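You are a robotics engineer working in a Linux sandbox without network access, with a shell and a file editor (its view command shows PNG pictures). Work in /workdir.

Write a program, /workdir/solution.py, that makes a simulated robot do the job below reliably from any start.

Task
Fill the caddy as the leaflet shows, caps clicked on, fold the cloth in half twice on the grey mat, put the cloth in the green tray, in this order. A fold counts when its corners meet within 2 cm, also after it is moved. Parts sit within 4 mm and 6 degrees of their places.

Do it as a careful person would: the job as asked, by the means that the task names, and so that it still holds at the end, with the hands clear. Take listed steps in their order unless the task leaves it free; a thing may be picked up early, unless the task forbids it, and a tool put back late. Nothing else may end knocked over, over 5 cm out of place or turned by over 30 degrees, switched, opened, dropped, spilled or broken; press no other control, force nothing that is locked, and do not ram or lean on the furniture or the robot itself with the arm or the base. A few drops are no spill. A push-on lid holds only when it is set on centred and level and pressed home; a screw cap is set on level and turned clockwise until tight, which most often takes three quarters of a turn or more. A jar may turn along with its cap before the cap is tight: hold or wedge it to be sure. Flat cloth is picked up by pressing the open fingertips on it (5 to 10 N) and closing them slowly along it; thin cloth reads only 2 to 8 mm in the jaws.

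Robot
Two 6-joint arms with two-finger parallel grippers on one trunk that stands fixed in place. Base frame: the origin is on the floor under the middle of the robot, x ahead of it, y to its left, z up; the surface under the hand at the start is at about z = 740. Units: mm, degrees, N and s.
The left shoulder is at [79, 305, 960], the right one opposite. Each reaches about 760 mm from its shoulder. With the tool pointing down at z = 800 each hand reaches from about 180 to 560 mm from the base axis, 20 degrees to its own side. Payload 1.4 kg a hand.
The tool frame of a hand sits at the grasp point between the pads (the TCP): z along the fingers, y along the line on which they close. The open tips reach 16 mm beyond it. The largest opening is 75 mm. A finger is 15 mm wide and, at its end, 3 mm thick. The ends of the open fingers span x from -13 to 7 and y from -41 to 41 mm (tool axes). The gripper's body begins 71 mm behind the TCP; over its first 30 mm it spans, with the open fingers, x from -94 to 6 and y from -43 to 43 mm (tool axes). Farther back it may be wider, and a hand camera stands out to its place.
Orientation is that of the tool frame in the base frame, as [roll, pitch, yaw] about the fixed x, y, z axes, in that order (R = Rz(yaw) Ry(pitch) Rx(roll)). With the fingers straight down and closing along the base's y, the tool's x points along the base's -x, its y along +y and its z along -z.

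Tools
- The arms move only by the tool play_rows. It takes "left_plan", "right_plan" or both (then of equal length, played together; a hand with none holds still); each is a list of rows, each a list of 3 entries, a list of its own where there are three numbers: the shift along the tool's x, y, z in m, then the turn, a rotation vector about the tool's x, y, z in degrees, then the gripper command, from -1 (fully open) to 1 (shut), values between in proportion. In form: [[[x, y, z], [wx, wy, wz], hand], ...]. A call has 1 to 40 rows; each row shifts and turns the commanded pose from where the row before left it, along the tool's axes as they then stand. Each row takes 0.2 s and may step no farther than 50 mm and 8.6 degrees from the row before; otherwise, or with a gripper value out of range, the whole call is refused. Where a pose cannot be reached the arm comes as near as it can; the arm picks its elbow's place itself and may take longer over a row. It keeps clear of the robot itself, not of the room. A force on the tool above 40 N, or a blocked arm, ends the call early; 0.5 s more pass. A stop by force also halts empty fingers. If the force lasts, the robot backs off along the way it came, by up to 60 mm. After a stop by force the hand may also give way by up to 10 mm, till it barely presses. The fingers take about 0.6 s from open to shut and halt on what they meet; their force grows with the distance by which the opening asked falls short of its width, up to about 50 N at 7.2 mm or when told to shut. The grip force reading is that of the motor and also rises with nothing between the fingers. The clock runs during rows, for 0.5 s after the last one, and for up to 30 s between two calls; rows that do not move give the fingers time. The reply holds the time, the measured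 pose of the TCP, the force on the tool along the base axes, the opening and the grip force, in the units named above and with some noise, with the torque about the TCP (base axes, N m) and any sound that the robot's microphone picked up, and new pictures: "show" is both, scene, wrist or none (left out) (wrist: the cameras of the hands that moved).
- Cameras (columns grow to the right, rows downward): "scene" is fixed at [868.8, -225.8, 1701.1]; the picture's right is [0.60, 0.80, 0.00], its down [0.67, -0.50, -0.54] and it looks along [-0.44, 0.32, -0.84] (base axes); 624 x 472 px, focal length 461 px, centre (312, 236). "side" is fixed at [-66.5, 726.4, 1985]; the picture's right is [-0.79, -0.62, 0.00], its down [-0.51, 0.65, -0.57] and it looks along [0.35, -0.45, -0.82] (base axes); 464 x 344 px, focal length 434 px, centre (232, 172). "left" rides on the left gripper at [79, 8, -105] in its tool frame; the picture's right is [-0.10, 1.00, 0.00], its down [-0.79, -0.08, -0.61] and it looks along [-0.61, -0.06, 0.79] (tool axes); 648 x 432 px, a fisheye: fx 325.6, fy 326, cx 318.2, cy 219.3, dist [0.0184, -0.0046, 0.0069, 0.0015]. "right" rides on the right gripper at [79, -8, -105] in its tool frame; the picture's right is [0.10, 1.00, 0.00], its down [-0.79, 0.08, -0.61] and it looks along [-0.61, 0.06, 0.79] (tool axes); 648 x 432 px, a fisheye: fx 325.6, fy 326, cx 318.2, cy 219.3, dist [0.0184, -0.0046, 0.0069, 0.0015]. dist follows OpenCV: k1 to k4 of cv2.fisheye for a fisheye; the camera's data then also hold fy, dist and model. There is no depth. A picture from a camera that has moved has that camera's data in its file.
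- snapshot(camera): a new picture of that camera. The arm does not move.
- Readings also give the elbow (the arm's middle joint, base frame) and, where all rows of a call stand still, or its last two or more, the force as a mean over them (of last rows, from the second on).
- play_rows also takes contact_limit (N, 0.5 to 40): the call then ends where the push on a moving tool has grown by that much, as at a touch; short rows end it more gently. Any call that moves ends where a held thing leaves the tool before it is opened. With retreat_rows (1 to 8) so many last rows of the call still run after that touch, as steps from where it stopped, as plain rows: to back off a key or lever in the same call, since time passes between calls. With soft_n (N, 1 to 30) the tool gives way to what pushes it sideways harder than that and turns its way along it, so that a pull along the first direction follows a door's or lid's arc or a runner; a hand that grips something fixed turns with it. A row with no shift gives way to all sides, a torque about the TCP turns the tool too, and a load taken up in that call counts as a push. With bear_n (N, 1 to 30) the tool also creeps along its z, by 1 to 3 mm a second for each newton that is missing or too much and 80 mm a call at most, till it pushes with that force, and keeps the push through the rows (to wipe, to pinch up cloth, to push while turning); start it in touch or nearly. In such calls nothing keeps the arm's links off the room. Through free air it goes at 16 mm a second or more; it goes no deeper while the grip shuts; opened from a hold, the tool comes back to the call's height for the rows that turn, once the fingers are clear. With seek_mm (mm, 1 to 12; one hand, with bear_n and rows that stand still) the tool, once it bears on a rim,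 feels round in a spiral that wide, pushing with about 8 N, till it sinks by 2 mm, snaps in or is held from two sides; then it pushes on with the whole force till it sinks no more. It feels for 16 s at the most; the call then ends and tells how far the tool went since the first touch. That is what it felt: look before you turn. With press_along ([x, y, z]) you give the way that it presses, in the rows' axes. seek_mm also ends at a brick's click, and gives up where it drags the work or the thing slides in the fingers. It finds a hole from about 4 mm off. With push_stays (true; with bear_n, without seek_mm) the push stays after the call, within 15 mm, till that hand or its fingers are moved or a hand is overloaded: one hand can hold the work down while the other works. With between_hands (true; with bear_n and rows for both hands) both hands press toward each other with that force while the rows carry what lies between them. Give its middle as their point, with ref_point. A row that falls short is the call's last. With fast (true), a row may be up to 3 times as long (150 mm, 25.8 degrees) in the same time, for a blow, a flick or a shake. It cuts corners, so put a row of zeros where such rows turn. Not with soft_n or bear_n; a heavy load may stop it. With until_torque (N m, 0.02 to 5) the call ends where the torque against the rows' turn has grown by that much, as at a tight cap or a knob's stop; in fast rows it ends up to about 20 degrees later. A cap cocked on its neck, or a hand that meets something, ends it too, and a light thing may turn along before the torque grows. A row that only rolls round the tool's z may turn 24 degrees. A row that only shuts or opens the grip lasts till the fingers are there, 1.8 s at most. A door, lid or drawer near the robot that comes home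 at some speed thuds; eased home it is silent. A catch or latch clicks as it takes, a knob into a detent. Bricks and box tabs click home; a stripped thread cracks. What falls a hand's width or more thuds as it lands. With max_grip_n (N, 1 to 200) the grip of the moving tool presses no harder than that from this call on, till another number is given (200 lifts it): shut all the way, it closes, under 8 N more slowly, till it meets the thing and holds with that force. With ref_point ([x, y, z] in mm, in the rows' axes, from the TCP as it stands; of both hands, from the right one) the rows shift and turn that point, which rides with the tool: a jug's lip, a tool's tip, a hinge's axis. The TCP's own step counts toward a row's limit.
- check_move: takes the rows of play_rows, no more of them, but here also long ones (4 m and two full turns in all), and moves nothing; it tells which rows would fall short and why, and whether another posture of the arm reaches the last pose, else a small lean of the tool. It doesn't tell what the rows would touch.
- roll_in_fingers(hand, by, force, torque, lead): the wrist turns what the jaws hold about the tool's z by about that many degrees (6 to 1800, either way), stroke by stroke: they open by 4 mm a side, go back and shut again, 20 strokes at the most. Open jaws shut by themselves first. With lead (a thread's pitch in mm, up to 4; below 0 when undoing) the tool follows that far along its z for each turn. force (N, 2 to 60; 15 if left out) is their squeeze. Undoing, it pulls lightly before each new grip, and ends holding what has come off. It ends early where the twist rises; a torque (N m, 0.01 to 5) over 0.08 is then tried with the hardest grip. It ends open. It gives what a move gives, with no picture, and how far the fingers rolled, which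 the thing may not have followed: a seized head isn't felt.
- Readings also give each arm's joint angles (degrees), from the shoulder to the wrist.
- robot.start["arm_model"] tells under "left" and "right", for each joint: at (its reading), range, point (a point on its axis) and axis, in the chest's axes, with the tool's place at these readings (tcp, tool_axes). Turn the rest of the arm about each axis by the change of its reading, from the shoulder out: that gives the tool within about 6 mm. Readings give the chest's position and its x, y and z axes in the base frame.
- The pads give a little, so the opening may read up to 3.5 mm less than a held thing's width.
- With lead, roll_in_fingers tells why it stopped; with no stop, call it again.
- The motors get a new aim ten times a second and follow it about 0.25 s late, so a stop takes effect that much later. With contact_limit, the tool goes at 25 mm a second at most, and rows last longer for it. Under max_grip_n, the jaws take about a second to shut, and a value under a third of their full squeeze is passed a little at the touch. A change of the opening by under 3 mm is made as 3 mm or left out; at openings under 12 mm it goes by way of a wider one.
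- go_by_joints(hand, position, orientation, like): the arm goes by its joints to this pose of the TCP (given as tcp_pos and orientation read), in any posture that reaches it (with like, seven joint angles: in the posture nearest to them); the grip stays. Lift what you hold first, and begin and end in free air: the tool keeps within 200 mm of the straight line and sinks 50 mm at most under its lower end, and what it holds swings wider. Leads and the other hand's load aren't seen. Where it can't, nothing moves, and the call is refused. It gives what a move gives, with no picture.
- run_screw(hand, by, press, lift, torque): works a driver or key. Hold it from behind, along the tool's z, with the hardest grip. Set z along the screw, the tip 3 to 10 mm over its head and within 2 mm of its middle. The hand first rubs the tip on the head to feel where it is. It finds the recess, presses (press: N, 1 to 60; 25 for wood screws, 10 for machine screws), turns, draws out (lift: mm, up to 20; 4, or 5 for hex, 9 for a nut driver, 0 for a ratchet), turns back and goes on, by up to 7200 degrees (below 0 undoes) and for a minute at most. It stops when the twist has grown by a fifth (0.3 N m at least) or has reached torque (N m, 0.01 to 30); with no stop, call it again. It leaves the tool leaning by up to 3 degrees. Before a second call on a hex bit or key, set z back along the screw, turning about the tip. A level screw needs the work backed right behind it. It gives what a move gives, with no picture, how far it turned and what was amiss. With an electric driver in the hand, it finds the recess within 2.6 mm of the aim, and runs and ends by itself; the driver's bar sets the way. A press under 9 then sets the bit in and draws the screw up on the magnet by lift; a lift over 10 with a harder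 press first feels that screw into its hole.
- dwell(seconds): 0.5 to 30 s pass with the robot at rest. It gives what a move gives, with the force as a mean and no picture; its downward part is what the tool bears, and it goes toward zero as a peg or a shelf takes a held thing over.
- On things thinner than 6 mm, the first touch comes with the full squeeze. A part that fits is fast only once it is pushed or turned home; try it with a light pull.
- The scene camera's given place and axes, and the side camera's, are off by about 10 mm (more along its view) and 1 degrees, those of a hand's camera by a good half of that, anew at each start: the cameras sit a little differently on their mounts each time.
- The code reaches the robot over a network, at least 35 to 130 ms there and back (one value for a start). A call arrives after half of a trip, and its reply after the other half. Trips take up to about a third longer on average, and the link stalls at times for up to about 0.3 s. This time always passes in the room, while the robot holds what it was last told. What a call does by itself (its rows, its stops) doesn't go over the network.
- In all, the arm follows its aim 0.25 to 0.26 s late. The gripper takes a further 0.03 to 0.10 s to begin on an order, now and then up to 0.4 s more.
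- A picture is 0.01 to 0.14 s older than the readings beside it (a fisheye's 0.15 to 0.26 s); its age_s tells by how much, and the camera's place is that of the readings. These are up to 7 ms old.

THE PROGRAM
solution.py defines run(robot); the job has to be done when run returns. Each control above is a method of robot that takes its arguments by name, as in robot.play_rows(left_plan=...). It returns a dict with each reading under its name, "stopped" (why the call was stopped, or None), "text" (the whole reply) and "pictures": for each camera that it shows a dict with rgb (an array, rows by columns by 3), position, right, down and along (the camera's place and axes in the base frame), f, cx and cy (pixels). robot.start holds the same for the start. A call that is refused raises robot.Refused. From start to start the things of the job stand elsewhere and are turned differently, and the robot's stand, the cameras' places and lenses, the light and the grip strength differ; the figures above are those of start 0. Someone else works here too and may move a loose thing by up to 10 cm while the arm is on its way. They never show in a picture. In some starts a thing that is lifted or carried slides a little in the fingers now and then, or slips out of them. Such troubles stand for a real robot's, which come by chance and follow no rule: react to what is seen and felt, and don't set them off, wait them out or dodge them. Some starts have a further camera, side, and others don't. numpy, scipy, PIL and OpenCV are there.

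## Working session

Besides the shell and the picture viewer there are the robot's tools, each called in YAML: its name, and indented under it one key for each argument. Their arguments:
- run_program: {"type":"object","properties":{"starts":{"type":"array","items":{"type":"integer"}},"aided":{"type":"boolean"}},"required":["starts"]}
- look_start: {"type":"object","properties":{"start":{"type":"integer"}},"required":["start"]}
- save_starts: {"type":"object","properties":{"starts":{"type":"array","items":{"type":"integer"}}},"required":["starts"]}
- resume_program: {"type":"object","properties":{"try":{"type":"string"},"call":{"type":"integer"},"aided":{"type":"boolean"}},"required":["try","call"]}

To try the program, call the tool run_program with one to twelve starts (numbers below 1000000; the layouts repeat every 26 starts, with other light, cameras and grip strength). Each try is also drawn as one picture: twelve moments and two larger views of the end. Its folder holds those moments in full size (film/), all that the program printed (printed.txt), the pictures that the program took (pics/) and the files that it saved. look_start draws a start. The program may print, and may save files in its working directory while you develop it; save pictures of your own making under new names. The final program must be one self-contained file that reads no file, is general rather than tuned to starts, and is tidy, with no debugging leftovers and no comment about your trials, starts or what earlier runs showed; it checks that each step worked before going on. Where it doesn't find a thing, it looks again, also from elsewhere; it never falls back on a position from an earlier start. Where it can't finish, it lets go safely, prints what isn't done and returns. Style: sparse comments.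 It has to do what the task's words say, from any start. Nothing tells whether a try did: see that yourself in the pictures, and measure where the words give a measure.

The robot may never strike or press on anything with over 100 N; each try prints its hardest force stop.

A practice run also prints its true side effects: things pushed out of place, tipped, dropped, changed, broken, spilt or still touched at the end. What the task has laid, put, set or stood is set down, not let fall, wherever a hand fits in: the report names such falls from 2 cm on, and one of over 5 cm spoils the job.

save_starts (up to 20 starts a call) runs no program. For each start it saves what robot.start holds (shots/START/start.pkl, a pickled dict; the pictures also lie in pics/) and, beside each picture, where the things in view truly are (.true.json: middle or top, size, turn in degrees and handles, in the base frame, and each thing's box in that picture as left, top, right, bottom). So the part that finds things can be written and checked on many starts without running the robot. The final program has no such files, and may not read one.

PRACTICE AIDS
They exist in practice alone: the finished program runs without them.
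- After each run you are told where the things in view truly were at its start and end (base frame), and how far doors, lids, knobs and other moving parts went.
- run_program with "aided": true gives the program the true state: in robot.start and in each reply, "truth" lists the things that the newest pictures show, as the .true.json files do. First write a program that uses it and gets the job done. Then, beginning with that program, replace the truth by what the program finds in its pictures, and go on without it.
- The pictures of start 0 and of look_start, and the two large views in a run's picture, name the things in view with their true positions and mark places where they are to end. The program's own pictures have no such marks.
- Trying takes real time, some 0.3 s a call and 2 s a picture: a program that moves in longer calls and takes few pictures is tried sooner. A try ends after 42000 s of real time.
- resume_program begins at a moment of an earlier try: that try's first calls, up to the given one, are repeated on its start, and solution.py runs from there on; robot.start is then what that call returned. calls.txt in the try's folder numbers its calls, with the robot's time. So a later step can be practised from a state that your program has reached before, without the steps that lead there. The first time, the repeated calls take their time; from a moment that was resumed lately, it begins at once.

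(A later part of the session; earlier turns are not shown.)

View /workdir/tmp/a.png

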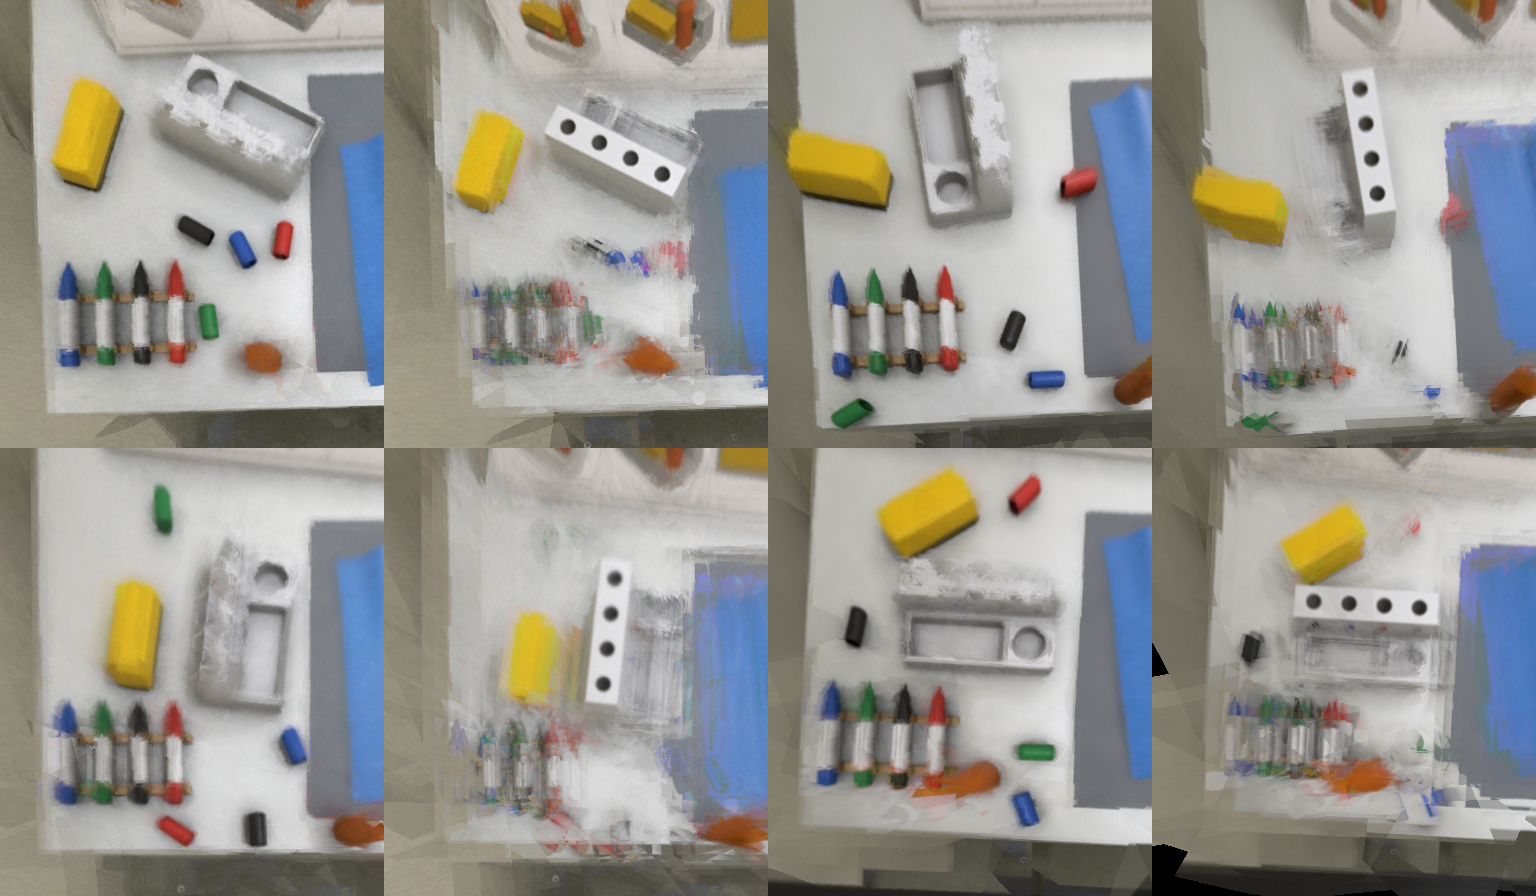

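```bash
cd /workdir; cat > src/f_things.py <<'E'
INKS = ('black', 'blue', 'red', 'green')
HUES = {'red': (1, 11), 'orange': (24, 9), 'yellow': (46, 9), 'green': (137, 25), 'blue': (226, 7.5), 'cloth': (214, 14)}
HOLES = {ink: np.array([-66. + 44 * k, 30., 46.]) for k, ink in enumerate(INKS)}
FLOOR, DECK = 4., 26.
POCKET, RING = np.array([-28., -21., FLOOR]), np.array([62., -21., FLOOR])
MARKER_LENGTH, CAP_LENGTH, CAP_SEAT = 128., 40., 100.


def painted(outline):
    """Edges that show from wherever they can be seen."""
    return np.concatenate([outline, outline[:, 2:], -outline[:, 2:]], 1)


def creases(points, tangent, one, other):
    """Edges that show only as the silhouette between two faces."""
    return np.stack(np.broadcast_arrays(points, tangent, one + other, one, other), -2).reshape(-1, 5, 3)


def lathe(profile, ends):
    """Edges of a coloured piece of revolution; each end is 'free' or borders on 'white'."""
    out, step = rot(2, np.arange(48) * 7.5)[..., 0], rot(2, 3.75)
    z, r = np.array(profile, float).T
    sides = [unit(out * (z[k + 1] - z[k]) - UP * (r[k + 1] - r[k])) for k in range(len(z) - 1)]
    edges = []
    for k, side in enumerate(sides):
        a, b = out * r[k] + UP * z[k], out * r[k + 1] + UP * z[k + 1]
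        n = int((z[k + 1] - z[k]) / 2)
        edges += [creases(a + (b - a) * (i + .5) / n, unit(b - a), side @ step, side @ step.T) for i in range(n)]
    for k, sign in ((0, -1), (-1, 1)):
        points, tangent, away = (out * r[k] + UP * z[k])[::2], np.cross(UP, out)[::2], sign * UP
        if ends[k] == 'free':
            edges.append(creases(points, tangent, sides[k][::2], away))
        elif ends[k] == 'white':
            edges.append(painted(np.stack(np.broadcast_arrays(points, tangent, away), 1)))
    return np.concatenate(edges)


def brick(x, y, z):
    edges = []
    for height, face in ((0, -UP), (z, UP)):
        points, tangent, side = np.moveaxis(rim(rectangle(-x, x, -y, y, height), 4), 1, 0)
        edges.append(creases(points, tangent, side, face))
    for a, b in ((1, 1), (1, -1), (-1, 1), (-1, -1)):
        edges.append(creases(np.linspace([a * x, b * y, 3], [a * x, b * y, z - 3], 6), UP, np.array([a, 0., 0.]), np.array([0., b, 0.])))
    return np.concatenate(edges)


def beads(z0, z1, radius):
    return np.array([[0, 0, z, radius] for z in np.linspace(z0 + radius, z1 - radius, int((z1 - z0) / radius))])


class Shape:
    def __init__(self, edges, solids, balls=None):
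        self.edges, self.solids, self.balls = edges, solids, balls

    def outline(self, eye):
        sight = eye - self.edges[:, 0]
        return self.edges[np.sum(sight * self.edges[:, 3], 1) * np.sum(sight * self.edges[:, 4], 1) < 0, :3]


MARKER = Shape(np.r_[lathe([(0, 7), (1.9, 8.5), (22, 8.5)], ('free', 'white')), lathe([(82.5, 8.65), (100, 8.65)], ('white', None)),
                     lathe([(101, 7), (110, 7), (121, 3)], (None, None))],
               [rod(0, 100, 8.5), rod(100, 113, 7), rod(113, MARKER_LENGTH, 4)], np.r_[beads(0, 112, 9), beads(110, MARKER_LENGTH, 5)])
CAP = Shape(lathe([(0, 10), (CAP_LENGTH, 10)], ('free', 'free')), [rod(0, CAP_LENGTH, 10)], beads(0, CAP_LENGTH, 10))
BOTTLE = Shape(lathe([(0, 18.25), (77, 18.25)], ('free', None)), [rod(0, 82, 18.25), rod(82, 102, 11), rod(102, 117, 7)],
               np.r_[beads(0, 90, 18.25), beads(88, 117, 10)])
ERASER = Shape(brick(55, 22.5, 31), [box(-55, 55, -22.5, 22.5, 0, 31)],
               np.array([[x, y, 15.5, 15.5] for x in np.linspace(-42, 42, 6) for y in (-9, 9)]))
CADDY = Shape(painted(np.concatenate([rim(circle(*hole, 9.5, 16), 9) for hole in HOLES.values()] + [
    rim(rectangle(-90, 90, 10, 50, 46), 5, -1), rim(circle(*RING[:2], DECK, 20), 9), rim(rectangle(-84, 28, -44.5, 2.5, DECK), 5),
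    rim(rectangle(-90, 90, -50, 40, DECK), 5, -1)])),
    [box(-90, 90, 10, 50, 0, 46), box(-90, 90, -50, 10, 0, DECK)])


class Thing:
    def __init__(self, name, shape, colour=None):
        self.name, self.shape, self.colour = name, shape, colour
        self.pose = None

    def solids(self):
        return [solid.at(self.pose) for solid in self.shape.solids] if self.pose else []


def hidden(points, eye, solids, margin):
    rays = points[:, None] + unit(eye - points)[:, None] * np.arange(2., 150, 3)[:, None]
    return gap(solids, np.dstack([rays, np.zeros(rays.shape[:2])]), 3.) < margin


def fit(shape, pose, views, spread, reaches=(8, 4, 2), others=(), held=False):
    """Moves a shape onto its edges in the views; returns its pose and the share of its outline that was found."""
    x, spread = np.zeros(6), np.array(spread, float)
    moved = lambda x: Pose(pose.p + x[:3], turn(x[3:]) @ pose.R)
    for reach in reaches:
        terms, expected = [], 0
        for view in views:
            frame = view.tool if held else Pose()
            where = frame * moved(x)
            eye = where.inv().carry(view.pose.p[None])[0]
            outline = shape.outline(eye)
            outline = outline[view.sees(where.carry(outline[:, 0])) & ~hidden(outline[:, 0], eye, shape.solids, -.7)]
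            outline = outline[~hidden(where.carry(outline[:, 0]), view.pose.p, others, 2)]
            if len(outline):
                uv, normal, strength = view.edges(placed(outline, where), reach)
                good = strength > .025
                terms.append((view, frame, outline[good, 0], uv[good], normal[good], np.minimum(strength[good] / .12, 1)))
                expected += len(outline)
        if expected < 12:
            return pose, 0.
        misses = lambda x: np.concatenate([np.sum((view.pixels((frame * moved(x)).carry(points)) - uv) * normal, 1)
                                           for view, frame, points, uv, normal, _ in terms])
        trust = np.concatenate([term[-1] for term in terms])
        for leeway in (.6 * reach, .4 * reach, .3 * reach):
            miss = misses(x)
            weight = trust / (1 + (miss / leeway) ** 2) / .7
            J = np.stack([misses(x + 1e-3 * e) - miss for e in np.eye(6)], 1) * weight[:, None] / 1e-3
            x -= np.linalg.solve(J.T @ J + np.diag(spread ** -2), J.T @ (weight * miss) + x / spread ** 2)
    return moved(x), float(np.sum(np.abs(misses(x)) < 1.2) / expected)


def tint(colour, name):
    """How surely pixels have that colour, from 0 to 1; NaN stays."""
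    if name == 'black':
        return np.clip((.48 - colour.max(-1)) * 7, 0, 1) * np.clip((.16 - np.ptp(colour, axis=-1)) * 15, 0, 1)
    if name == 'white':
        return np.clip((colour.min(-1) - .55) * 6, 0, 1) * np.clip((.2 - np.ptp(colour, axis=-1)) * 12, 0, 1)
    hsv = cv2.cvtColor(np.float32(np.nan_to_num(colour)).reshape(-1, 1, 3), cv2.COLOR_RGB2HSV).reshape(colour.shape)
    hue, width = HUES[name]
    return np.clip(3.5 - 3 * np.abs(wrap(hsv[..., 0] - hue)) / width, 0, 1) * np.clip((hsv[..., 1] - .22) * 7, 0, 1) + 0 * colour[..., 0]


def patch(x, y, x0, x1, half):
    return (x >= x0) & (x <= x1) & (np.abs(y) <= half)


def lying(x, y, z, yaw):
    return Pose([x, y, z], rot(2, yaw) @ rot(1, 90))


def guesses(thing, views, grid, count=3):
    """Likely poses of a thing that rests on the table, from its colours as seen from above."""
    def evidence(z, name=thing.colour):
        return consensus(tint(grid.layers(views, z), name), .4)

    def blob(x0, x1, half, fringe=7):
        return lambda x, y: share(patch(x, y, x0, x1, half)) - .7 * share(
            patch(x, y, x0 - 2 * fringe, x1 + 2 * fringe, half + 2 * fringe) & ~patch(x, y, x0 - fringe, x1 + fringe, half + fringe))

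    def best(terms, yaws, apart=15):
        return [peak[1:] for peak in grid.peaks(*grid.search(terms, yaws), count, apart) if peak[0] > .3]

    if thing.shape is MARKER:
        terms = [(evidence(TABLE + 12), 80, lambda x, y: .4 * share(patch(x, y, -62, -43, 7)) + .4 * share(patch(x, y, 20, 42, 7))
                  + .2 * share(patch(x, y, 42, 58, 4)) - .7 * share(patch(x, y, -34, 12, 8)) - .4 * share(patch(x, y, 48, 64, 14) & (np.abs(y) > 8))),
                 (evidence(TABLE + 14, 'white') - 1, 80, lambda x, y: .4 * share(patch(x, y, -34, 12, 5)))]
        return [lying(x, y, TABLE + 12, yaw) * Pose(-64 * UP) for x, y, yaw in best(terms, np.arange(0, 360, 5))]
    if thing.shape is CAP:
        return [lying(x, y, TABLE + 10, yaw) * Pose(-20 * UP) for x, y, yaw in best([(evidence(TABLE + 10), 50, blob(-20, 20, 10))], np.arange(0, 180, 7.5))]
    if thing.shape is BOTTLE:
        disc = lambda x, y: (share(np.hypot(x, y) < 18) - .5 * share(np.abs(np.hypot(x, y) - 27) < 6)) / 3
        return [flat(x, y, TABLE) for x, y, _ in best([(evidence(TABLE + z), 40, disc) for z in (8, 40, 72)], [0])]
    if thing.shape is ERASER:
        return [flat(x, y, TABLE, yaw) for x, y, yaw in best([(evidence(TABLE + 30), 90, blob(-55, 55, 22.5, 6))], np.arange(0, 180, 4))]
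    off = lambda x, y: np.hypot(wrap(x + 22, 44), y)
    row = lambda x, y: share(patch(x, y, -88, 88, 18) & (off(x, y) > 12)) - share((off(x, y) < 8) & (np.abs(x) < 88))
    light = consensus(grid.layers(views, TABLE + 46).min(-1))
    rows = best([(1.4 * light, 95, row)], np.arange(0, 180, 2), 12)
    return [flat(x, y, TABLE, yaw + flip) * Pose([0, -30, 0]) for x, y, yaw in rows for flip in (0, 180)]
E
cat > t3.py <<'E'
from off import *
def things(): return [Thing('marker caddy',CADDY),Thing('board eraser',ERASER,'yellow'),Thing('board spray bottle',BOTTLE,'orange')]+[Thing(c+' marker',MARKER,c) for c in INKS]+[Thing(c+' marker cap',CAP,c) for c in INKS]
MID={id(CADDY):23,id(ERASER):15.5,id(BOTTLE):58,id(MARKER):64,id(CAP):20}
def err(th,pose,t,W):
    p=W.inv()*pose;c=p.carry(np.array([[0,0,MID[id(th.shape)]]]))[0]
    yaw=bearing(p.R[:,2]) if th.shape in(CAP,MARKER) else bearing(p.R[:,0])
    return np.r_[c-t['centre'],wrap(yaw-t['yaw'],360 if th.shape is CADDY else 90)]
def draw(v,shape,pose,im=None,s=1):
    im=cv2.resize(v.rgb[...,::-1],None,fx=s,fy=s,interpolation=cv2.INTER_CUBIC) if im is None else im
    eye=pose.inv().carry(v.pose.p[None])[0];o=shape.outline(eye);o=o[~hidden(o[:,0],eye,shape.solids,-.7)]
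    for u in (v.pixels(pose.carry(o[:,0]))+.5)*s-.5: cv2.circle(im,tuple(np.round(u).astype(int)),1,(255,0,255),-1)
    return im
if __name__=='__main__':
  for s in (0,1,12,16):
    arm,V,P,mat=cal(s);T=camlib.truth(s);W=to_world(mat,T)
    g=Map(mat.p[0]-290,mat.p[0]+290,mat.p[1]+50,mat.p[1]+580,2)
    for th in things():
        t0=time.time();G=guesses(th,V,g);t1=time.time();c=G[0].p
        near=sorted([v for v in V if v.sees(c[None])[0]],key=lambda v:norm(v.pose.p-c))[:6]
        F=[fit(th.shape,p,near,[10,10,3,1,1,10]) for p in G];p,sc=max(F,key=lambda f:f[1])
        print(s,th.name.ljust(18),err(th,p,T[th.name],W).round(1),np.round([f[1] for f in F],2),'%.1f %.1f'%(t1-t0,time.time()-t1))
E
python3 build.py; python3 t3.py
```

```text
0 marker caddy       [-1.   0.7 -1.9 -0.7] [0.89 0.58 0.55 0.43 0.59 0.46] 0.6 0.4
0 board eraser       [-0.8  1.5  0.7  1.8] [0.91 0.57 0.23] 0.3 0.1
0 board spray bottle [ -0.4  -0.1   1.  -23.3] [0.94 0.33 0.32] 0.4 0.1
0 black marker       [-0.6  0.7  0.5 -0. ] [0.79 0.37 0.56] 1.2 0.1
0 blue marker        [-0.8  1.   0.3 -0.2] [0.76 0.63 0.33] 1.0 0.1
0 red marker         [-0.6 -0.   0.5  0.1] [0.77 0.55 0.26] 1.0 0.1
0 green marker       [-0.6  0.7  0.6 -0.1] [0.76 0.55 0.32] 0.9 0.1
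0 black marker cap   [  0.1   0.2   0.8 -37.2] [0.98 0.56 0.34] 0.5 0.1
0 blue marker cap    [-0.4 -0.1  0.8  0.5] [1.   0.53 0.62] 0.3 0.1
0 red marker cap     [ 0.1  0.3  0.2 -0.4] [0.98 0.54 0.51] 0.3 0.1
0 green marker cap   [ 0.   0.4  0.8 -0.3] [0.86 0.59 0.48] 0.3 0.1
1 marker caddy       [-0.1 -0.1 -2.   0.8] [0.54 0.72 0.38 0.44 0.43 0.47] 0.5 0.4
1 board eraser       [ 0.8  1.8 -1.1 -0.9] [0.89 0.17 0.26] 0.3 0.1
1 board spray bottle [-0.9 -0.4  1.1  1.3] [1.   0.87 1.  ] 0.4 0.1
1 black marker       [-1.   1.3 -0.1  0.2] [0.84 0.65 0.34] 1.1 0.1
1 blue marker        [-1.   2.  -0.4  0.4] [0.82 0.63 0.47] 0.9 0.1
1 red marker         [-0.3  0.4 -0.   0.1] [0.81 0.61 0.37] 0.9 0.1
1 green marker       [-1.3  1.4 -0.1  0.4] [0.79 0.61 0.4 ] 0.9 0.1
1 black marker cap   [-0.1  0.8  0.1 -4.5] [1.   0.33 0.44] 0.5 0.1
1 blue marker cap    [-0.7  0.8 -0.1  0.7] [1.   0.57 0.4 ] 0.3 0.1
1 red marker cap     [  0.8  -0.1  -0.4 -25.4] [0.92 0.36 0.64] 0.3 0.1
1 green marker cap   [-0.2  1.4 -0.9 -1.3] [0.99 0.72 0.46] 0.3 0.1
12 marker caddy       [-0.2  2.5 -2.1 -0.5] [0.51 0.7  0.42 0.46 0.39 0.46] 0.5 0.4
12 board eraser       [ 0.6  1.7 -2.3 -0.1] [0.73 0.73 0.51] 0.3 0.1
12 board spray bottle [-1.5  0.2  1.9 10.3] [0.99 0.35 0.92] 0.4 0.1
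12 black marker       [-1.2  1.3 -0.5  0.1] [0.8  0.62 0.18] 1.1 0.1
12 blue marker        [-1.3  1.6 -0.6  0.1] [0.79 0.61 0.45] 0.9 0.1
12 red marker         [-1.   0.5 -0.2  0.1] [0.79 0.38 0.25] 0.9 0.1
12 green marker       [-1.2  1.3 -0.5  0.1] [0.74 0.55 0.3 ] 0.9 0.1
12 black marker cap   [-1.2  0.7  0.3 19.7] [0.91 0.37 0.42] 0.5 0.1
12 blue marker cap    [-0.2  0.1  0.2  0.2] [0.8  0.34 0.4 ] 0.3 0.1
12 red marker cap     [-0.7  1.   0.1 -0.3] [0.94 0.38 0.61] 0.3 0.1
12 green marker cap   [ 2.5  1.4 -0.6 -0.7] [0.96 0.96 0.96] 0.3 0.1
16 marker caddy       [ 0.4  0.7 -0.5 -0.4] [0.51 0.69 0.37 0.44 0.43 0.52] 0.5 0.4
16 board eraser       [ 2.2  2.1 -1.6  0.2] [0.8  0.29 0.18] 0.3 0.1
16 board spray bottle [-1.2  0.8  1.4 24.5] [0.96 0.98 0.97] 0.4 0.1
16 black marker       [-1.3  1.5 -0.3 -1.1] [0.71 0.54 0.53] 1.3 0.1
16 blue marker        [-1.3  2.2 -0.6 -1.4] [0.75 0.55 0.51] 1.0 0.1
16 red marker         [-1.3  0.6 -0.3 -0.6] [0.62 0.46 0.27] 1.0 0.1
16 green marker       [-0.5  1.3  0.  -0.2] [0.68 0.51 0.32] 1.0 0.1
16 black marker cap   [-0.4  1.8 -1.3 -9.4] [0.95 0.39 0.47] 0.5 0.0
16 blue marker cap    [-0.2  0.6  0.6  0. ] [0.87 0.   0.42] 0.3 0.0
16 red marker cap     [0.9 0.8 0.  0.5] [0.98 0.54 0.55] 0.3 0.1
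16 green marker cap   [-0.7  0.8  0.   0.2] [0.92 0.5  0.51] 0.3 0.1
```

```bash
cd /workdir; cat > t4.py <<'E'
from t3 import *
arm,V,P,mat=cal(16);T=camlib.truth(16);W=to_world(mat,T)
L=pickle.load(open('runs/005_start16/log.pkl','rb'));C=[];last=None
for r in L:
    if 'left_tcp_pos' not in r: continue
    q=inverse('left',*pose_of(r,'left'));arm.lead[0]=0 if last is None else np.sign(q[0]-last[0]);last=q;arm.read(r)
    if 'left' in r['pictures']: C.append(View(arm,r['pictures']['left']['rgb']))
pickle.dump(C,open('tmp/close16.pkl','wb'))
p=W*flat(461,209,740,-90);ims=[]
near=sorted([v for v in C+V if v.sees(p.p[None]+20*UP)[0]],key=lambda v:norm(v.pose.p-p.p))[:6]
for v in near:
    q,sc=fit(CADDY,p,[v],[10,10,3,1,1,10]);print(norm(v.pose.p-p.p).round(),q.p-p.p,sc)
    im=draw(v,CADDY,q,s=2);u=(v.pixels(p.p+20*UP)*2).astype(int);im=cv2.copyMakeBorder(im,300,300,300,300,0)
    ims.append(im[u[1]+100:u[1]+500,u[0]:u[0]+600])
mont(ims,3,'tmp/a.png')
E
python3 t4.py
```

```text
243.0 [-3.07 -1.41  2.87] 0.5863309352517986
253.0 [ 2.57 -0.85 -1.35] 0.7276595744680852
262.0 [ 1.95 -0.29 -0.51] 0.7222222222222222
263.0 [ 1.46  0.46 -0.35] 0.8513011152416357
270.0 [-2.27 -1.75  2.04] 0.49645390070921985
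280.0 [ 1.39 -0.05 -0.19] 0.5990566037735849
```

View /workdir/tmp/a.png

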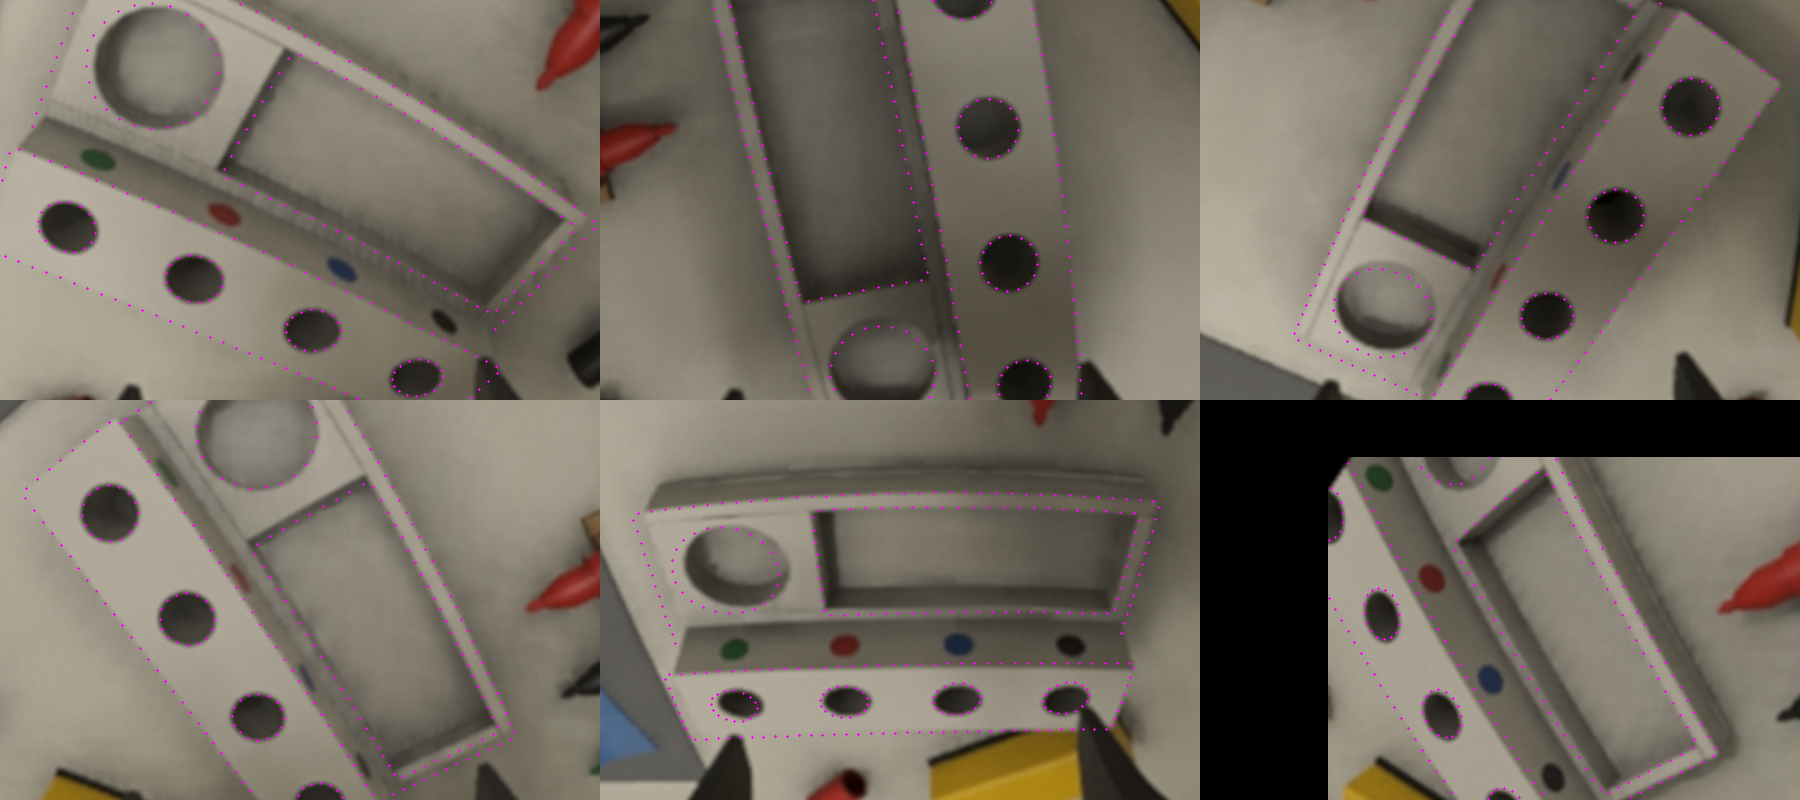

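```bash
cd /workdir; cat > t5.py <<'E'
from t3 import *
from scipy.optimize import least_squares
def shapefit(make,x0,pose,views,solids,names,fixz=None,reaches=(6,4,3,2,2),sp=None):
    x=np.r_[np.zeros(6),x0];mv=lambda x:Pose(pose.p+x[:3],turn(x[3:6])@pose.R)
    prior=np.r_[[10,10,.05,.05,.05,10] if sp is None else sp,np.full(len(x0),5.)];xm=x.copy()
    for reach in reaches:
        E=make(x[6:]);terms=[]
        for v in views:
            w=mv(x);eye=w.inv().carry(v.pose.p[None])[0];s=eye-E[:,0]
            i=np.nonzero((np.sum(s*E[:,3],1)*np.sum(s*E[:,4],1)<0)&v.sees(w.carry(E[:,0])))[0]
            i=i[~hidden(E[i,0],eye,solids,-.7)]
            if len(i)==0: continue
            uv,n,st=v.edges(placed(E[i,:3],w),reach);g=st>.04;terms.append((v,i[g],uv[g],n[g]))
        def res(x):
            P=mv(x).carry(make(x[6:])[:,0])
            return np.concatenate([np.sum((v.pixels(P[i])-uv)*n,1) for v,i,uv,n in terms]+[(x-xm)/prior])
        r=least_squares(res,x,loss='cauchy',f_scale=reach/4,max_nfev=8,diff_step=None);x=r.x
    print(' '.join('%s=%.1f'%t for t in zip(names,x[6:])),'pose',x[:6].round(1),'med',np.median(np.abs(r.fun)).round(2))
    return x
def R(c,n,b=1):
    return np.concatenate([np.stack(np.broadcast_arrays(a+(e-a)*((np.arange(n)+.5)/n)[:,None],unit(e-a),b*np.cross(unit(e-a),UP)),1) for a,e in zip(c,np.roll(c,-1,0))])
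def ring(x,y,z,r,n=20):
    o=rot(2,np.arange(n)*360/n)[...,0];return np.stack([[x,y,z]+r*o,np.cross(UP,o),o],1)
names='H bx by0 by1 pitch hr rx ry rz rr px0 px1 py0 py1 pz ox oy oz'.split()
def caddy(p):
    H,bx,by0,by1,pitch,hr,rx,ry,rz,rr,px0,px1,py0,py1,pz,ox,oy,oz=p
    return painted(np.concatenate([ring(pitch*(k-1.5),30,H,hr) for k in range(4)]+[R(rectangle(-bx,bx,by0,by1,H),15,-1),ring(rx,ry,rz,rr,40),R(rectangle(px0,px1,py0,py1,pz),15),R(rectangle(-ox,ox,oy,40,oz),15,-1)[[*range(0,25),*range(50,60)]]]))
if __name__=='__main__':
  for s in (16,0,1,12):
    arm,V,P,mat=cal(s);T=camlib.truth(s);W=to_world(mat,T);t=T['marker caddy']
    if s==16: V=V+pickle.load(open('tmp/close16.pkl','rb'))
    p=W*flat(*t['centre'][:2],740,t['yaw']);p=fit(CADDY,p,V,[10,10,.1,.1,.1,10])[0]
    near=sorted([v for v in V if v.sees(p.p[None]+20*UP)[0]],key=lambda v:norm(v.pose.p-p.p))[:12]
    shapefit(caddy,[46,90,10,50,44,9.5,62,-21,22,20,-84,28,-44.5,2.5,22,90,-50,22],p,near,[box(-89,89,11,49,0,44),box(-89,89,-49,10,0,17)],names)
E
python3 t5.py
```

```text
H=46.9 bx=89.9 by0=10.0 by1=49.8 pitch=44.0 hr=9.5 rx=61.1 ry=-20.3 rz=20.9 rr=20.4 px0=-83.9 px1=30.1 py0=-44.5 py1=3.8 pz=20.9 ox=89.8 oy=-49.9 oz=20.7 pose [ 0.5 -0.1 -0.3 -0.   0.  -0. ] med 0.37
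H=47.6 bx=90.1 by0=10.0 by1=49.9 pitch=44.1 hr=9.5 rx=61.2 ry=-19.9 rz=21.4 rr=20.3 px0=-84.3 px1=30.2 py0=-44.2 py1=1.1 pz=21.0 ox=90.3 oy=-49.8 oz=21.3 pose [ 2.2 -0.9 -0.  -1.2 -2.3  0.1] med 0.13
H=46.0 bx=90.4 by0=10.0 by1=50.0 pitch=44.1 hr=9.3 rx=61.4 ry=-20.3 rz=20.0 rr=20.3 px0=-84.2 px1=30.0 py0=-44.5 py1=9.8 pz=19.7 ox=90.5 oy=-50.0 oz=20.0 pose [ 0.5  0.3 -0.   0.3  0.1 -0.1] med 0.13
H=46.0 bx=90.4 by0=9.8 by1=50.1 pitch=44.1 hr=9.1 rx=61.0 ry=-20.3 rz=20.1 rr=19.9 px0=-84.4 px1=30.0 py0=-44.5 py1=3.5 pz=19.8 ox=90.4 oy=-50.3 oz=19.9 pose [ 0.7 -0.2  0.1 -0.3 -0.   0.3] med 0.17
```

```bash
cd /workdir; python3 - <<'E'
s=open('/workdir/src/f_things.py').read()
s=s.replace("FLOOR, DECK = 4., 26.","FLOOR, DECK = 4., 20.").replace("np.array([-28., -21., FLOOR]), np.array([62., -21., FLOOR])","np.array([-27., -20., FLOOR]), np.array([61., -20., FLOOR])")
s=s.replace("rim(circle(*RING[:2], DECK, 20), 9), rim(rectangle(-84, 28, -44.5, 2.5, DECK), 5)","rim(circle(*RING[:2], DECK, 20.3), 9), rim(rectangle(-84, 30, -44.5, 4.5, DECK), 5)")
open('/workdir/src/f_things.py','w').write(s)
E
python3 build.py
cat > t6.py <<'E'
from t3 import *
ims=[]
for s in (0,1,12,16):
    arm,V,P,mat=cal(s);W=mat*Pose(-MAT*UP)
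    for z in (0,740):
        g=Map(-700,500,200,1100,4);sp=W.carry(g.spots(z));L=[]
        for v in V:
            uv=v.pixels(sp);L.append(np.where(sample(v.clear,uv)[...,None]>0,sample(v.colour,uv),np.nan))
        im=np.clip(consensus(np.array(L),.3)[::-1,::-1,::-1]*(400 if z==0 else 220),0,255).astype(np.uint8).copy()
        for y in range(300,1100,100): cv2.line(im,((1100-y)//4,0),((1100-y)//4,12),(0,0,255));cv2.putText(im,str(y//100),((1100-y)//4-4,24),0,.4,(0,0,255))
        ims.append(im)
mont(ims,8,'tmp/a.png',1)
arm,V,P,mat=cal(16);T=camlib.truth(16);W=to_world(mat,T);C=pickle.load(open('tmp/close16.pkl','rb'))
ims=[cv2.imread('tmp/a.png')]
row=[]
for n,sh,p in [('r',MARKER,lying(323-64,255,755,0)),('b',MARKER,lying(323-64,385,755,0)),('c',CAP,lying(311,132,750,-89)*Pose(-20*UP)),('e',ERASER,flat(592,278,740,123))]:
    p=W*p;c=p.carry(np.array([[0,0,MID[id(sh)]]]));near=sorted([v for v in C+V if v.sees(c)[0]],key=lambda v:norm(v.pose.p-c))[:8]
    q,sc=fit(sh,p,near,[10,10,3,1,1,10]);v=near[0];q1=fit(sh,q,[v],[10,10,3,1,1,10])[0];print(n,q.p-p.p,q1.p-q.p,norm(v.pose.p-c))
    im=draw(v,sh,q1,s=2);u=(v.pixels(c[0])*2).astype(int);im=cv2.copyMakeBorder(im,300,300,300,300,0)
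    row.append(im[u[1]+75:u[1]+525,u[0]+75:u[0]+525])
cv2.imwrite('tmp/a.png',np.vstack([ims[0],np.hstack(row)]))
E
python3 t6.py
```

```text
r [-0.06 -0.17  0.23] [ 0.24  0.6  -4.89] [205.79]
b [-0.71  1.02 -0.08] [ 1.77 -1.74 -1.99] [182.63]
c [-0.3  -0.92  0.25] [ 1.16  1.95 -3.69] [290.47]
e [ 2.83  0.49 -3.09] [ 4.21 -1.56 -6.19] [289.39]
```

View /workdir/tmp/a.png

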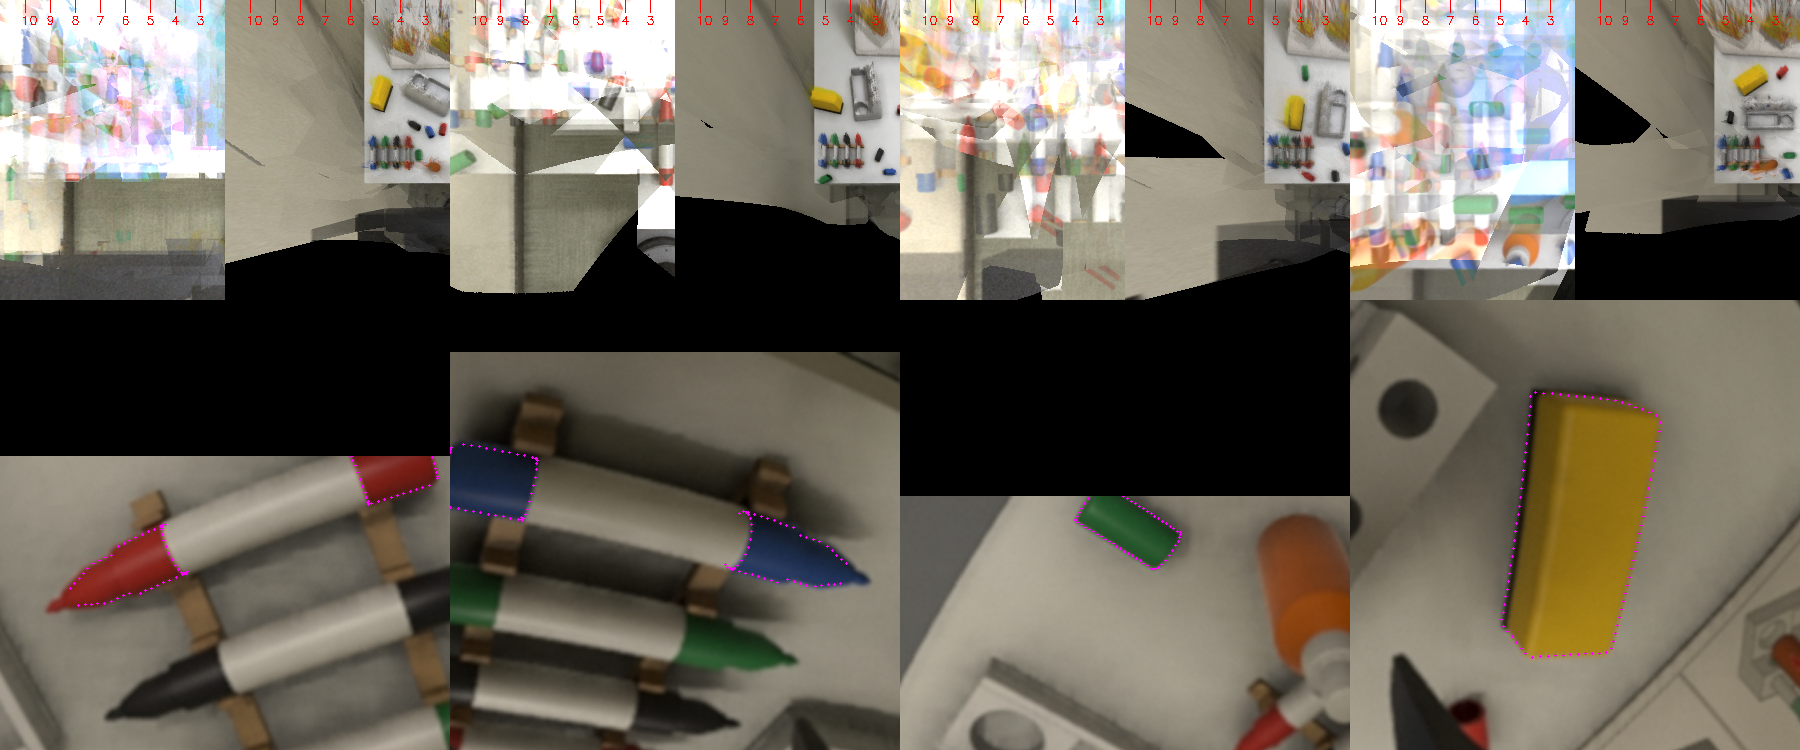

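```bash
cd /workdir; cat > t6.py <<'E'
from t5 import *
import lib
def lathe2(profile,ends,ref):
    # same topology as ref
    out, step = rot(2, np.arange(48) * 7.5)[..., 0], rot(2, 3.75)
    z, r = np.array(profile, float).T;zr=np.array(ref,float)[:,0]
    sides = [unit(out * (z[k + 1] - z[k]) - UP * (r[k + 1] - r[k])) for k in range(len(z) - 1)];edges=[]
    for k, side in enumerate(sides):
        a, b = out * r[k] + UP * z[k], out * r[k + 1] + UP * z[k + 1];n = int((zr[k + 1] - zr[k]) / 2)
        edges += [creases(a + (b - a) * (i + .5) / n, unit(b - a), side @ step, side @ step.T) for i in range(n)]
    for k, sign in ((0, -1), (-1, 1)):
        points, tangent, away = (out * r[k] + UP * z[k])[::2], np.cross(UP, out)[::2], sign * UP
        if ends[k] == 'free': edges.append(creases(points, tangent, sides[k][::2], away))
        elif ends[k] == 'white': edges.append(painted(np.stack(np.broadcast_arrays(points, tangent, away), 1)))
    return np.concatenate(edges)
def marker(p):
    r0,z1,z2,r2,r3,r4=p
    return np.r_[lathe2([(0,r0),(z1,r0)],('free','white'),[(0,0),(22,0)]),lathe2([(z2,r2),(98,r2)],('white',None),[(82,0),(98,0)]),lathe2([(103,r3),(109,r3)],(None,None),[(103,0),(109,0)]),lathe2([(123,r4),(127,r4)],(None,None),[(123,0),(127,0)])]
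def cap(p): return lathe2([(0,p[0]),(p[1],p[0])],('free','free'),[(0,0),(40,0)])
def bot(p): return lathe2([(0,p[0]),(74,p[0])],('free',None),[(0,0),(74,0)])
B=brick(55,22.5,31)
def era(p):
    E=B.copy();E[:,0]*=p/np.array([55,22.5,31]);return E
for s in (16,0,12):
    arm,V,P,mat=cal(s);T=camlib.truth(s);W=to_world(mat,T)
    if s==16: V=V+pickle.load(open('tmp/close16.pkl','rb'))
    g=Map(mat.p[0]-290,mat.p[0]+290,mat.p[1]+50,mat.p[1]+580,2)
    for th in things()[1:]:
        if s!=16 and th.colour not in('red','yellow','orange'): continue
        p=guesses(th,V[:18],g)[0];c=p.carry(np.array([[0,0,MID[id(th.shape)]]]))
        near=sorted([v for v in V if v.sees(c)[0]],key=lambda v:norm(v.pose.p-c))[:8];p=fit(th.shape,p,near,[10,10,3,1,1,10])[0];print(s,th.name,end=' ')
        sp=[10,10,3,1,1,10];sm=[Solid(x.pose,x.half-1,x.round) for x in th.shape.solids]
        if th.shape is MARKER: shapefit(marker,[8.5,22,82.5,8.6,7,2],p,near,sm,'r0 z1 z2 r2 r3 r4'.split(),sp=sp,reaches=(3,2,2))
        if th.shape is CAP: shapefit(cap,[10,40],p,near,sm,'r L'.split(),sp=sp,reaches=(3,2,2))
        if th.shape is BOTTLE: shapefit(bot,[18.25],p,near,sm,['r'],sp=sp,reaches=(3,2,2))
        if th.shape is ERASER: p.p[2]=740;shapefit(era,[55,22.5,31],p,near,sm,'x y z'.split(),sp=[10,10,.1,1,1,10],reaches=(3,2,2))
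E
python3 t6.py
```

```text
16 board eraser x=54.0 y=21.4 z=29.6 pose [-3.3 -0.6  1.5  0.8 -0.   0.6] med 0.35
16 board spray bottle r=18.4 pose [ 0.  -0.3  0.   0.2 -0.1 11.7] med 0.37
16 black marker r0=8.3 z1=20.9 z2=79.6 r2=8.5 r3=6.7 r4=1.7 pose [ 2.3 -2.8  4.2  0.1  2.2  1.4] med 0.41
16 blue marker r0=8.3 z1=19.7 z2=80.1 r2=8.4 r3=6.7 r4=1.7 pose [ 2.1 -4.1  3.9  0.1  2.1  2.2] med 0.43
16 red marker r0=8.3 z1=20.7 z2=79.4 r2=8.3 r3=6.7 r4=1.7 pose [ 2.4 -1.7  3.9 -0.1  2.1  0.8] med 0.4
16 green marker r0=8.4 z1=21.2 z2=79.7 r2=8.4 r3=6.7 r4=1.7 pose [ 1.8 -3.1  4.6  0.   2.5  1.6] med 0.42
16 black marker cap r=9.7 L=38.1 pose [-1.   0.2  0.3  0.2  0.1  0.4] med 0.42
16 blue marker cap r=9.6 L=38.5 pose [ 1.   0.4  0.9 -0.1  0.  -0.2] med 0.32
16 red marker cap r=9.6 L=38.5 pose [-1.   0.5  1.  -1.6  0.1 -0.3] med 0.33
16 green marker cap r=9.7 L=38.9 pose [ 0.1  0.9  0.5 -0.6  0.2  0.1] med 0.37
0 board eraser x=54.0 y=21.7 z=29.7 pose [ 0.5 -0.5  0.  -1.3 -2.2 -1.5] med 0.12
0 board spray bottle r=18.3 pose [-0.  -0.1  0.1 -0.1  0.1 -1.3] med 0.3
0 red marker r0=8.6 z1=21.1 z2=79.4 r2=8.6 r3=6.9 r4=1.9 pose [ 0.9  0.1 -0.1 -0.1  0.  -0. ] med 0.19
0 red marker cap r=9.9 L=39.1 pose [-0.5  0.1  0.1 -0.   0.2  0.1] med 0.15
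12 board eraser x=54.1 y=21.5 z=29.5 pose [-1.2 -1.2 -0.  -2.7 -0.4 -0. ] med 0.25
12 board spray bottle r=18.1 pose [-0.1  0.  -0.1 -0.1  0.  -3.5] med 0.26
12 red marker r0=8.3 z1=20.9 z2=79.9 r2=8.5 r3=6.7 r4=1.9 pose [ 1.3 -0.   0.5  0.   0.1  0. ] med 0.28
12 red marker cap r=9.7 L=38.8 pose [ 0.3  0.7 -0.5  1.7  0.1 -0.2] med 0.26
```

```bash
cd /workdir; sed -i "s/    if s==16: V=V+pickle.load(open('tmp\/close16.pkl','rb'))/    for v in V: v.__dict__['dullness']=cv2.GaussianBlur(v.colour**float(sys.argv[1]),(0,0),.6).min(2)/; s/for s in (16,0,12)/for s in (16,0,12,1)/; s/if s!=16 and th.colour not in('red','yellow','orange')/if th.colour not in('red','blue')/" t6.py; for e in 1 2.2; do python3 t6.py $e | sed 's/pose.*med//'|paste - - ; done
```

```text
16 blue marker r0=8.1 z1=20.8 z2=79.5 r2=8.3 r3=6.7 r4=2.0  0.27	16 red marker r0=8.5 z1=20.2 z2=79.0 r2=8.5 r3=6.7 r4=1.9  0.22
16 blue marker cap r=9.8 L=38.5  0.18	16 red marker cap r=9.6 L=38.4  0.15
0 blue marker r0=8.3 z1=21.4 z2=79.6 r2=8.4 r3=7.0 r4=2.0  0.19	0 red marker r0=8.6 z1=21.1 z2=79.4 r2=8.6 r3=6.9 r4=1.9  0.19
0 blue marker cap r=9.8 L=39.2  0.19	0 red marker cap r=9.9 L=39.1  0.15
12 blue marker r0=8.2 z1=21.4 z2=80.2 r2=8.4 r3=6.6 r4=2.0  0.28	12 red marker r0=8.3 z1=20.9 z2=79.9 r2=8.5 r3=6.7 r4=1.9  0.28
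12 blue marker cap r=9.6 L=38.8  0.2	12 red marker cap r=9.7 L=38.8  0.26
1 blue marker r0=8.4 z1=21.2 z2=79.8 r2=8.5 r3=6.9 r4=2.1  0.19	1 red marker r0=8.5 z1=21.3 z2=79.5 r2=8.7 r3=6.8 r4=1.9  0.19
1 blue marker cap r=9.8 L=39.2  0.19	1 red marker cap r=9.9 L=38.8  0.2
16 blue marker r0=8.7 z1=22.0 z2=79.8 r2=8.8 r3=7.2 r4=2.3  0.26	16 red marker r0=8.9 z1=21.3 z2=79.0 r2=8.9 r3=7.2 r4=2.2  0.23
16 blue marker cap r=10.4 L=39.2  0.21	16 red marker cap r=10.3 L=39.2  0.14
0 blue marker r0=8.6 z1=21.7 z2=79.6 r2=8.7 r3=7.3 r4=2.2  0.2	0 red marker r0=8.9 z1=21.5 z2=79.3 r2=8.9 r3=7.3 r4=2.1  0.23
0 blue marker cap r=10.0 L=39.6  0.18	0 red marker cap r=10.1 L=39.5  0.16
12 blue marker r0=8.4 z1=22.1 z2=79.7 r2=8.7 r3=7.1 r4=2.3  0.31	12 red marker r0=8.8 z1=21.6 z2=79.5 r2=8.9 r3=7.2 r4=2.1  0.31
12 blue marker cap r=10.0 L=39.5  0.23	12 red marker cap r=10.3 L=39.3  0.28
1 blue marker r0=8.6 z1=21.5 z2=79.3 r2=8.8 r3=7.3 r4=2.3  0.27	1 red marker r0=8.7 z1=21.7 z2=79.3 r2=8.9 r3=7.1 r4=2.2  0.24
1 blue marker cap r=10.2 L=39.6  0.21	1 red marker cap r=10.3 L=39.3  0.21
```

```bash
cd /workdir; python3 - <<'E'
s=open('/workdir/src/f_things.py').read()
a,b=s.index('MARKER = Shape('),s.index('BOTTLE = ')
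s=s[:a]+'''MARKER = Shape(np.r_[lathe([(0, 8.5), (21.5, 8.5)], ('free', 'white')), lathe([(79.5, 8.6), (99, 8.6)], ('white', None)),
                     lathe([(102, 7), (110, 7), (121, 3)], (None, None))],
               [rod(0, 100, 8.5), rod(100, 113, 7), rod(113, MARKER_LENGTH, 4)], np.r_[beads(0, 112, 9), beads(110, MARKER_LENGTH, 5)])
CAP = Shape(lathe([(.4, 10), (CAP_LENGTH - .4, 10)], ('free', 'free')), [rod(.4, CAP_LENGTH - .4, 10)], beads(0, CAP_LENGTH, 10))
'''+s[b:]
s=s.replace("Shape(brick(55, 22.5, 31), [box(-55, 55, -22.5, 22.5, 0, 31)]","Shape(brick(54.3, 21.9, 29.8), [box(-54.5, 54.5, -22.2, 22.2, 0, 30)]")
open('/workdir/src/f_things.py','w').write(s)
s=open('/workdir/src/d_view.py').read()
s=s.replace("cv2.GaussianBlur(self.colour, (0, 0), .6).min(2)","cv2.GaussianBlur(self.colour ** 1.5, (0, 0), .6).min(2)")
open('/workdir/src/d_view.py','w').write(s)
E
cat > dev/probe.py <<'E'
def run(robot):
    robot = Rec(robot); st = robot.start
    arms = {s: Arm(s, st) for s in ('left', 'right')}
    def go(arm, q):
        o = arm.sweep([q]); r = robot.play_rows(**{arm.side + '_plan': arm.rows(o)}); arm.order = q; arm.read(r)
    go(arms['right'], np.array([-25, -28, 98, 85, 0, 0.]))
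    arm = arms['left']; go(arm, inverse('left', np.array([400., 300, 980]), aim(0, 10)))
    rng = np.random.default_rng(0); D = []
    while len(D) < 220:
        if len(D) % 2:
            R = aim(rng.uniform(-120, 120), rng.uniform(-35, 30), rng.uniform(-20, 20)); z = rng.uniform(750, 830)
        else:
            R = aim(rng.uniform(-50, 50), rng.uniform(45, 95)); z = rng.uniform(810, 880)
        y = rng.uniform(50, 560); xs = np.arange(520, 150, -12.)
        P = Pose(np.c_[xs, 0 * xs + y, 0 * xs + z], R)[...]; q = inverse('left', P.p, P.R)
        ok = np.nonzero(slack(q) > 1)[0]
        if len(ok) < 6: continue
        q = q[ok[0]:ok[-1] + 1]
        if not (slack(q) > 1).all(): continue
        lead = np.linspace(arm.order, q[0], 7)[1:]
        r = robot.check_move(left_plan=arm.rows(np.r_[lead, q[1:]]))
        D.append((np.r_[lead, q[1:]], r['text']))
    pickle.dump(D, open('D.pkl', 'wb'))
E
python3 build.py probe
```

```text
(no output)
```

run_program:
  starts: [6]

```text
start 6: the program ran to its end; ended at 35 s after 222 calls; force stops 0; side effects: none; picture: runs/010_start6/film.png
truly, at the start (base frame, mm): marker caddy middle [545.0, 317.0, 763.0], turned 88.0 degrees; black marker middle [323.0, 397.0, 755.0], turned -90.0 degrees; blue marker middle [323.0, 485.0, 755.0], turned -90.0 degrees; red marker middle [323.0, 355.0, 755.0], turned -90.0 degrees; green marker middle [323.0, 441.0, 755.0], turned -90.0 degrees; board eraser middle [494.0, 482.0, 755.0], turned 7.0 degrees; board spray bottle middle [415.0, 212.0, 798.0], turned 90.0 degrees; black marker cap middle [208.0, 421.0, 750.0], turned -66.0 degrees; blue marker cap middle [341.0, 232.0, 750.0], turned -174.0 degrees; red marker cap middle [415.0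, 297.0, 750.0], turned -3.0 degrees; green marker cap middle [333.0, 305.0, 750.0], turned -129.0 degrees; cloth middle [410.0, 6.0, 744.0], its own corners [[239.0, 139.0, 743.0], [276.0, -165.0, 743.0], [581.0, -122.0, 743.0], [546.0, 165.0, 743.0]], 99% lying open; grey mat top [434.0, -5.0, 742.0], turned -90.0 degrees; tray top [505.0, -336.0, 744.0], turned -95.0 degrees
truly, at the end (base frame, mm): marker caddy middle [545.0, 317.0, 763.0], turned 88.0 degrees; black marker middle [323.0, 397.0, 755.0], turned -90.0 degrees; blue marker middle [323.0, 485.0, 755.0], turned -90.0 degrees; red marker middle [323.0, 355.0, 755.0], turned -90.0 degrees; green marker middle [323.0, 441.0, 755.0], turned -90.0 degrees; board eraser middle [494.0, 482.0, 755.0], turned 7.0 degrees; board spray bottle middle [415.0, 212.0, 798.0], turned 90.0 degrees; black marker cap middle [208.0, 421.0, 750.0], turned -66.0 degrees; blue marker cap middle [341.0, 232.0, 750.0], turned -174.0 degrees; red marker cap middle [415.0, 297.0, 750.0], turned -3.0 degrees; green marker cap middle [333.0, 305.0, 750.0], turned -129.0 degrees; cloth middle [410.0, 6.0, 744.0], its own corners [[239.0, 139.0, 743.0], [276.0, -165.0, 743.0], [581.0, -122.0, 743.0], [546.0, 165.0, 743.0]], 99% lying open; grey mat top [434.0, -5.0, 742.0], turned -90.0 degrees; tray top [505.0, -336.0, 744.0], turned -95.0 degrees; leaflet middle [803.0, 250.0, 873.0], turned -109.0 degrees
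```

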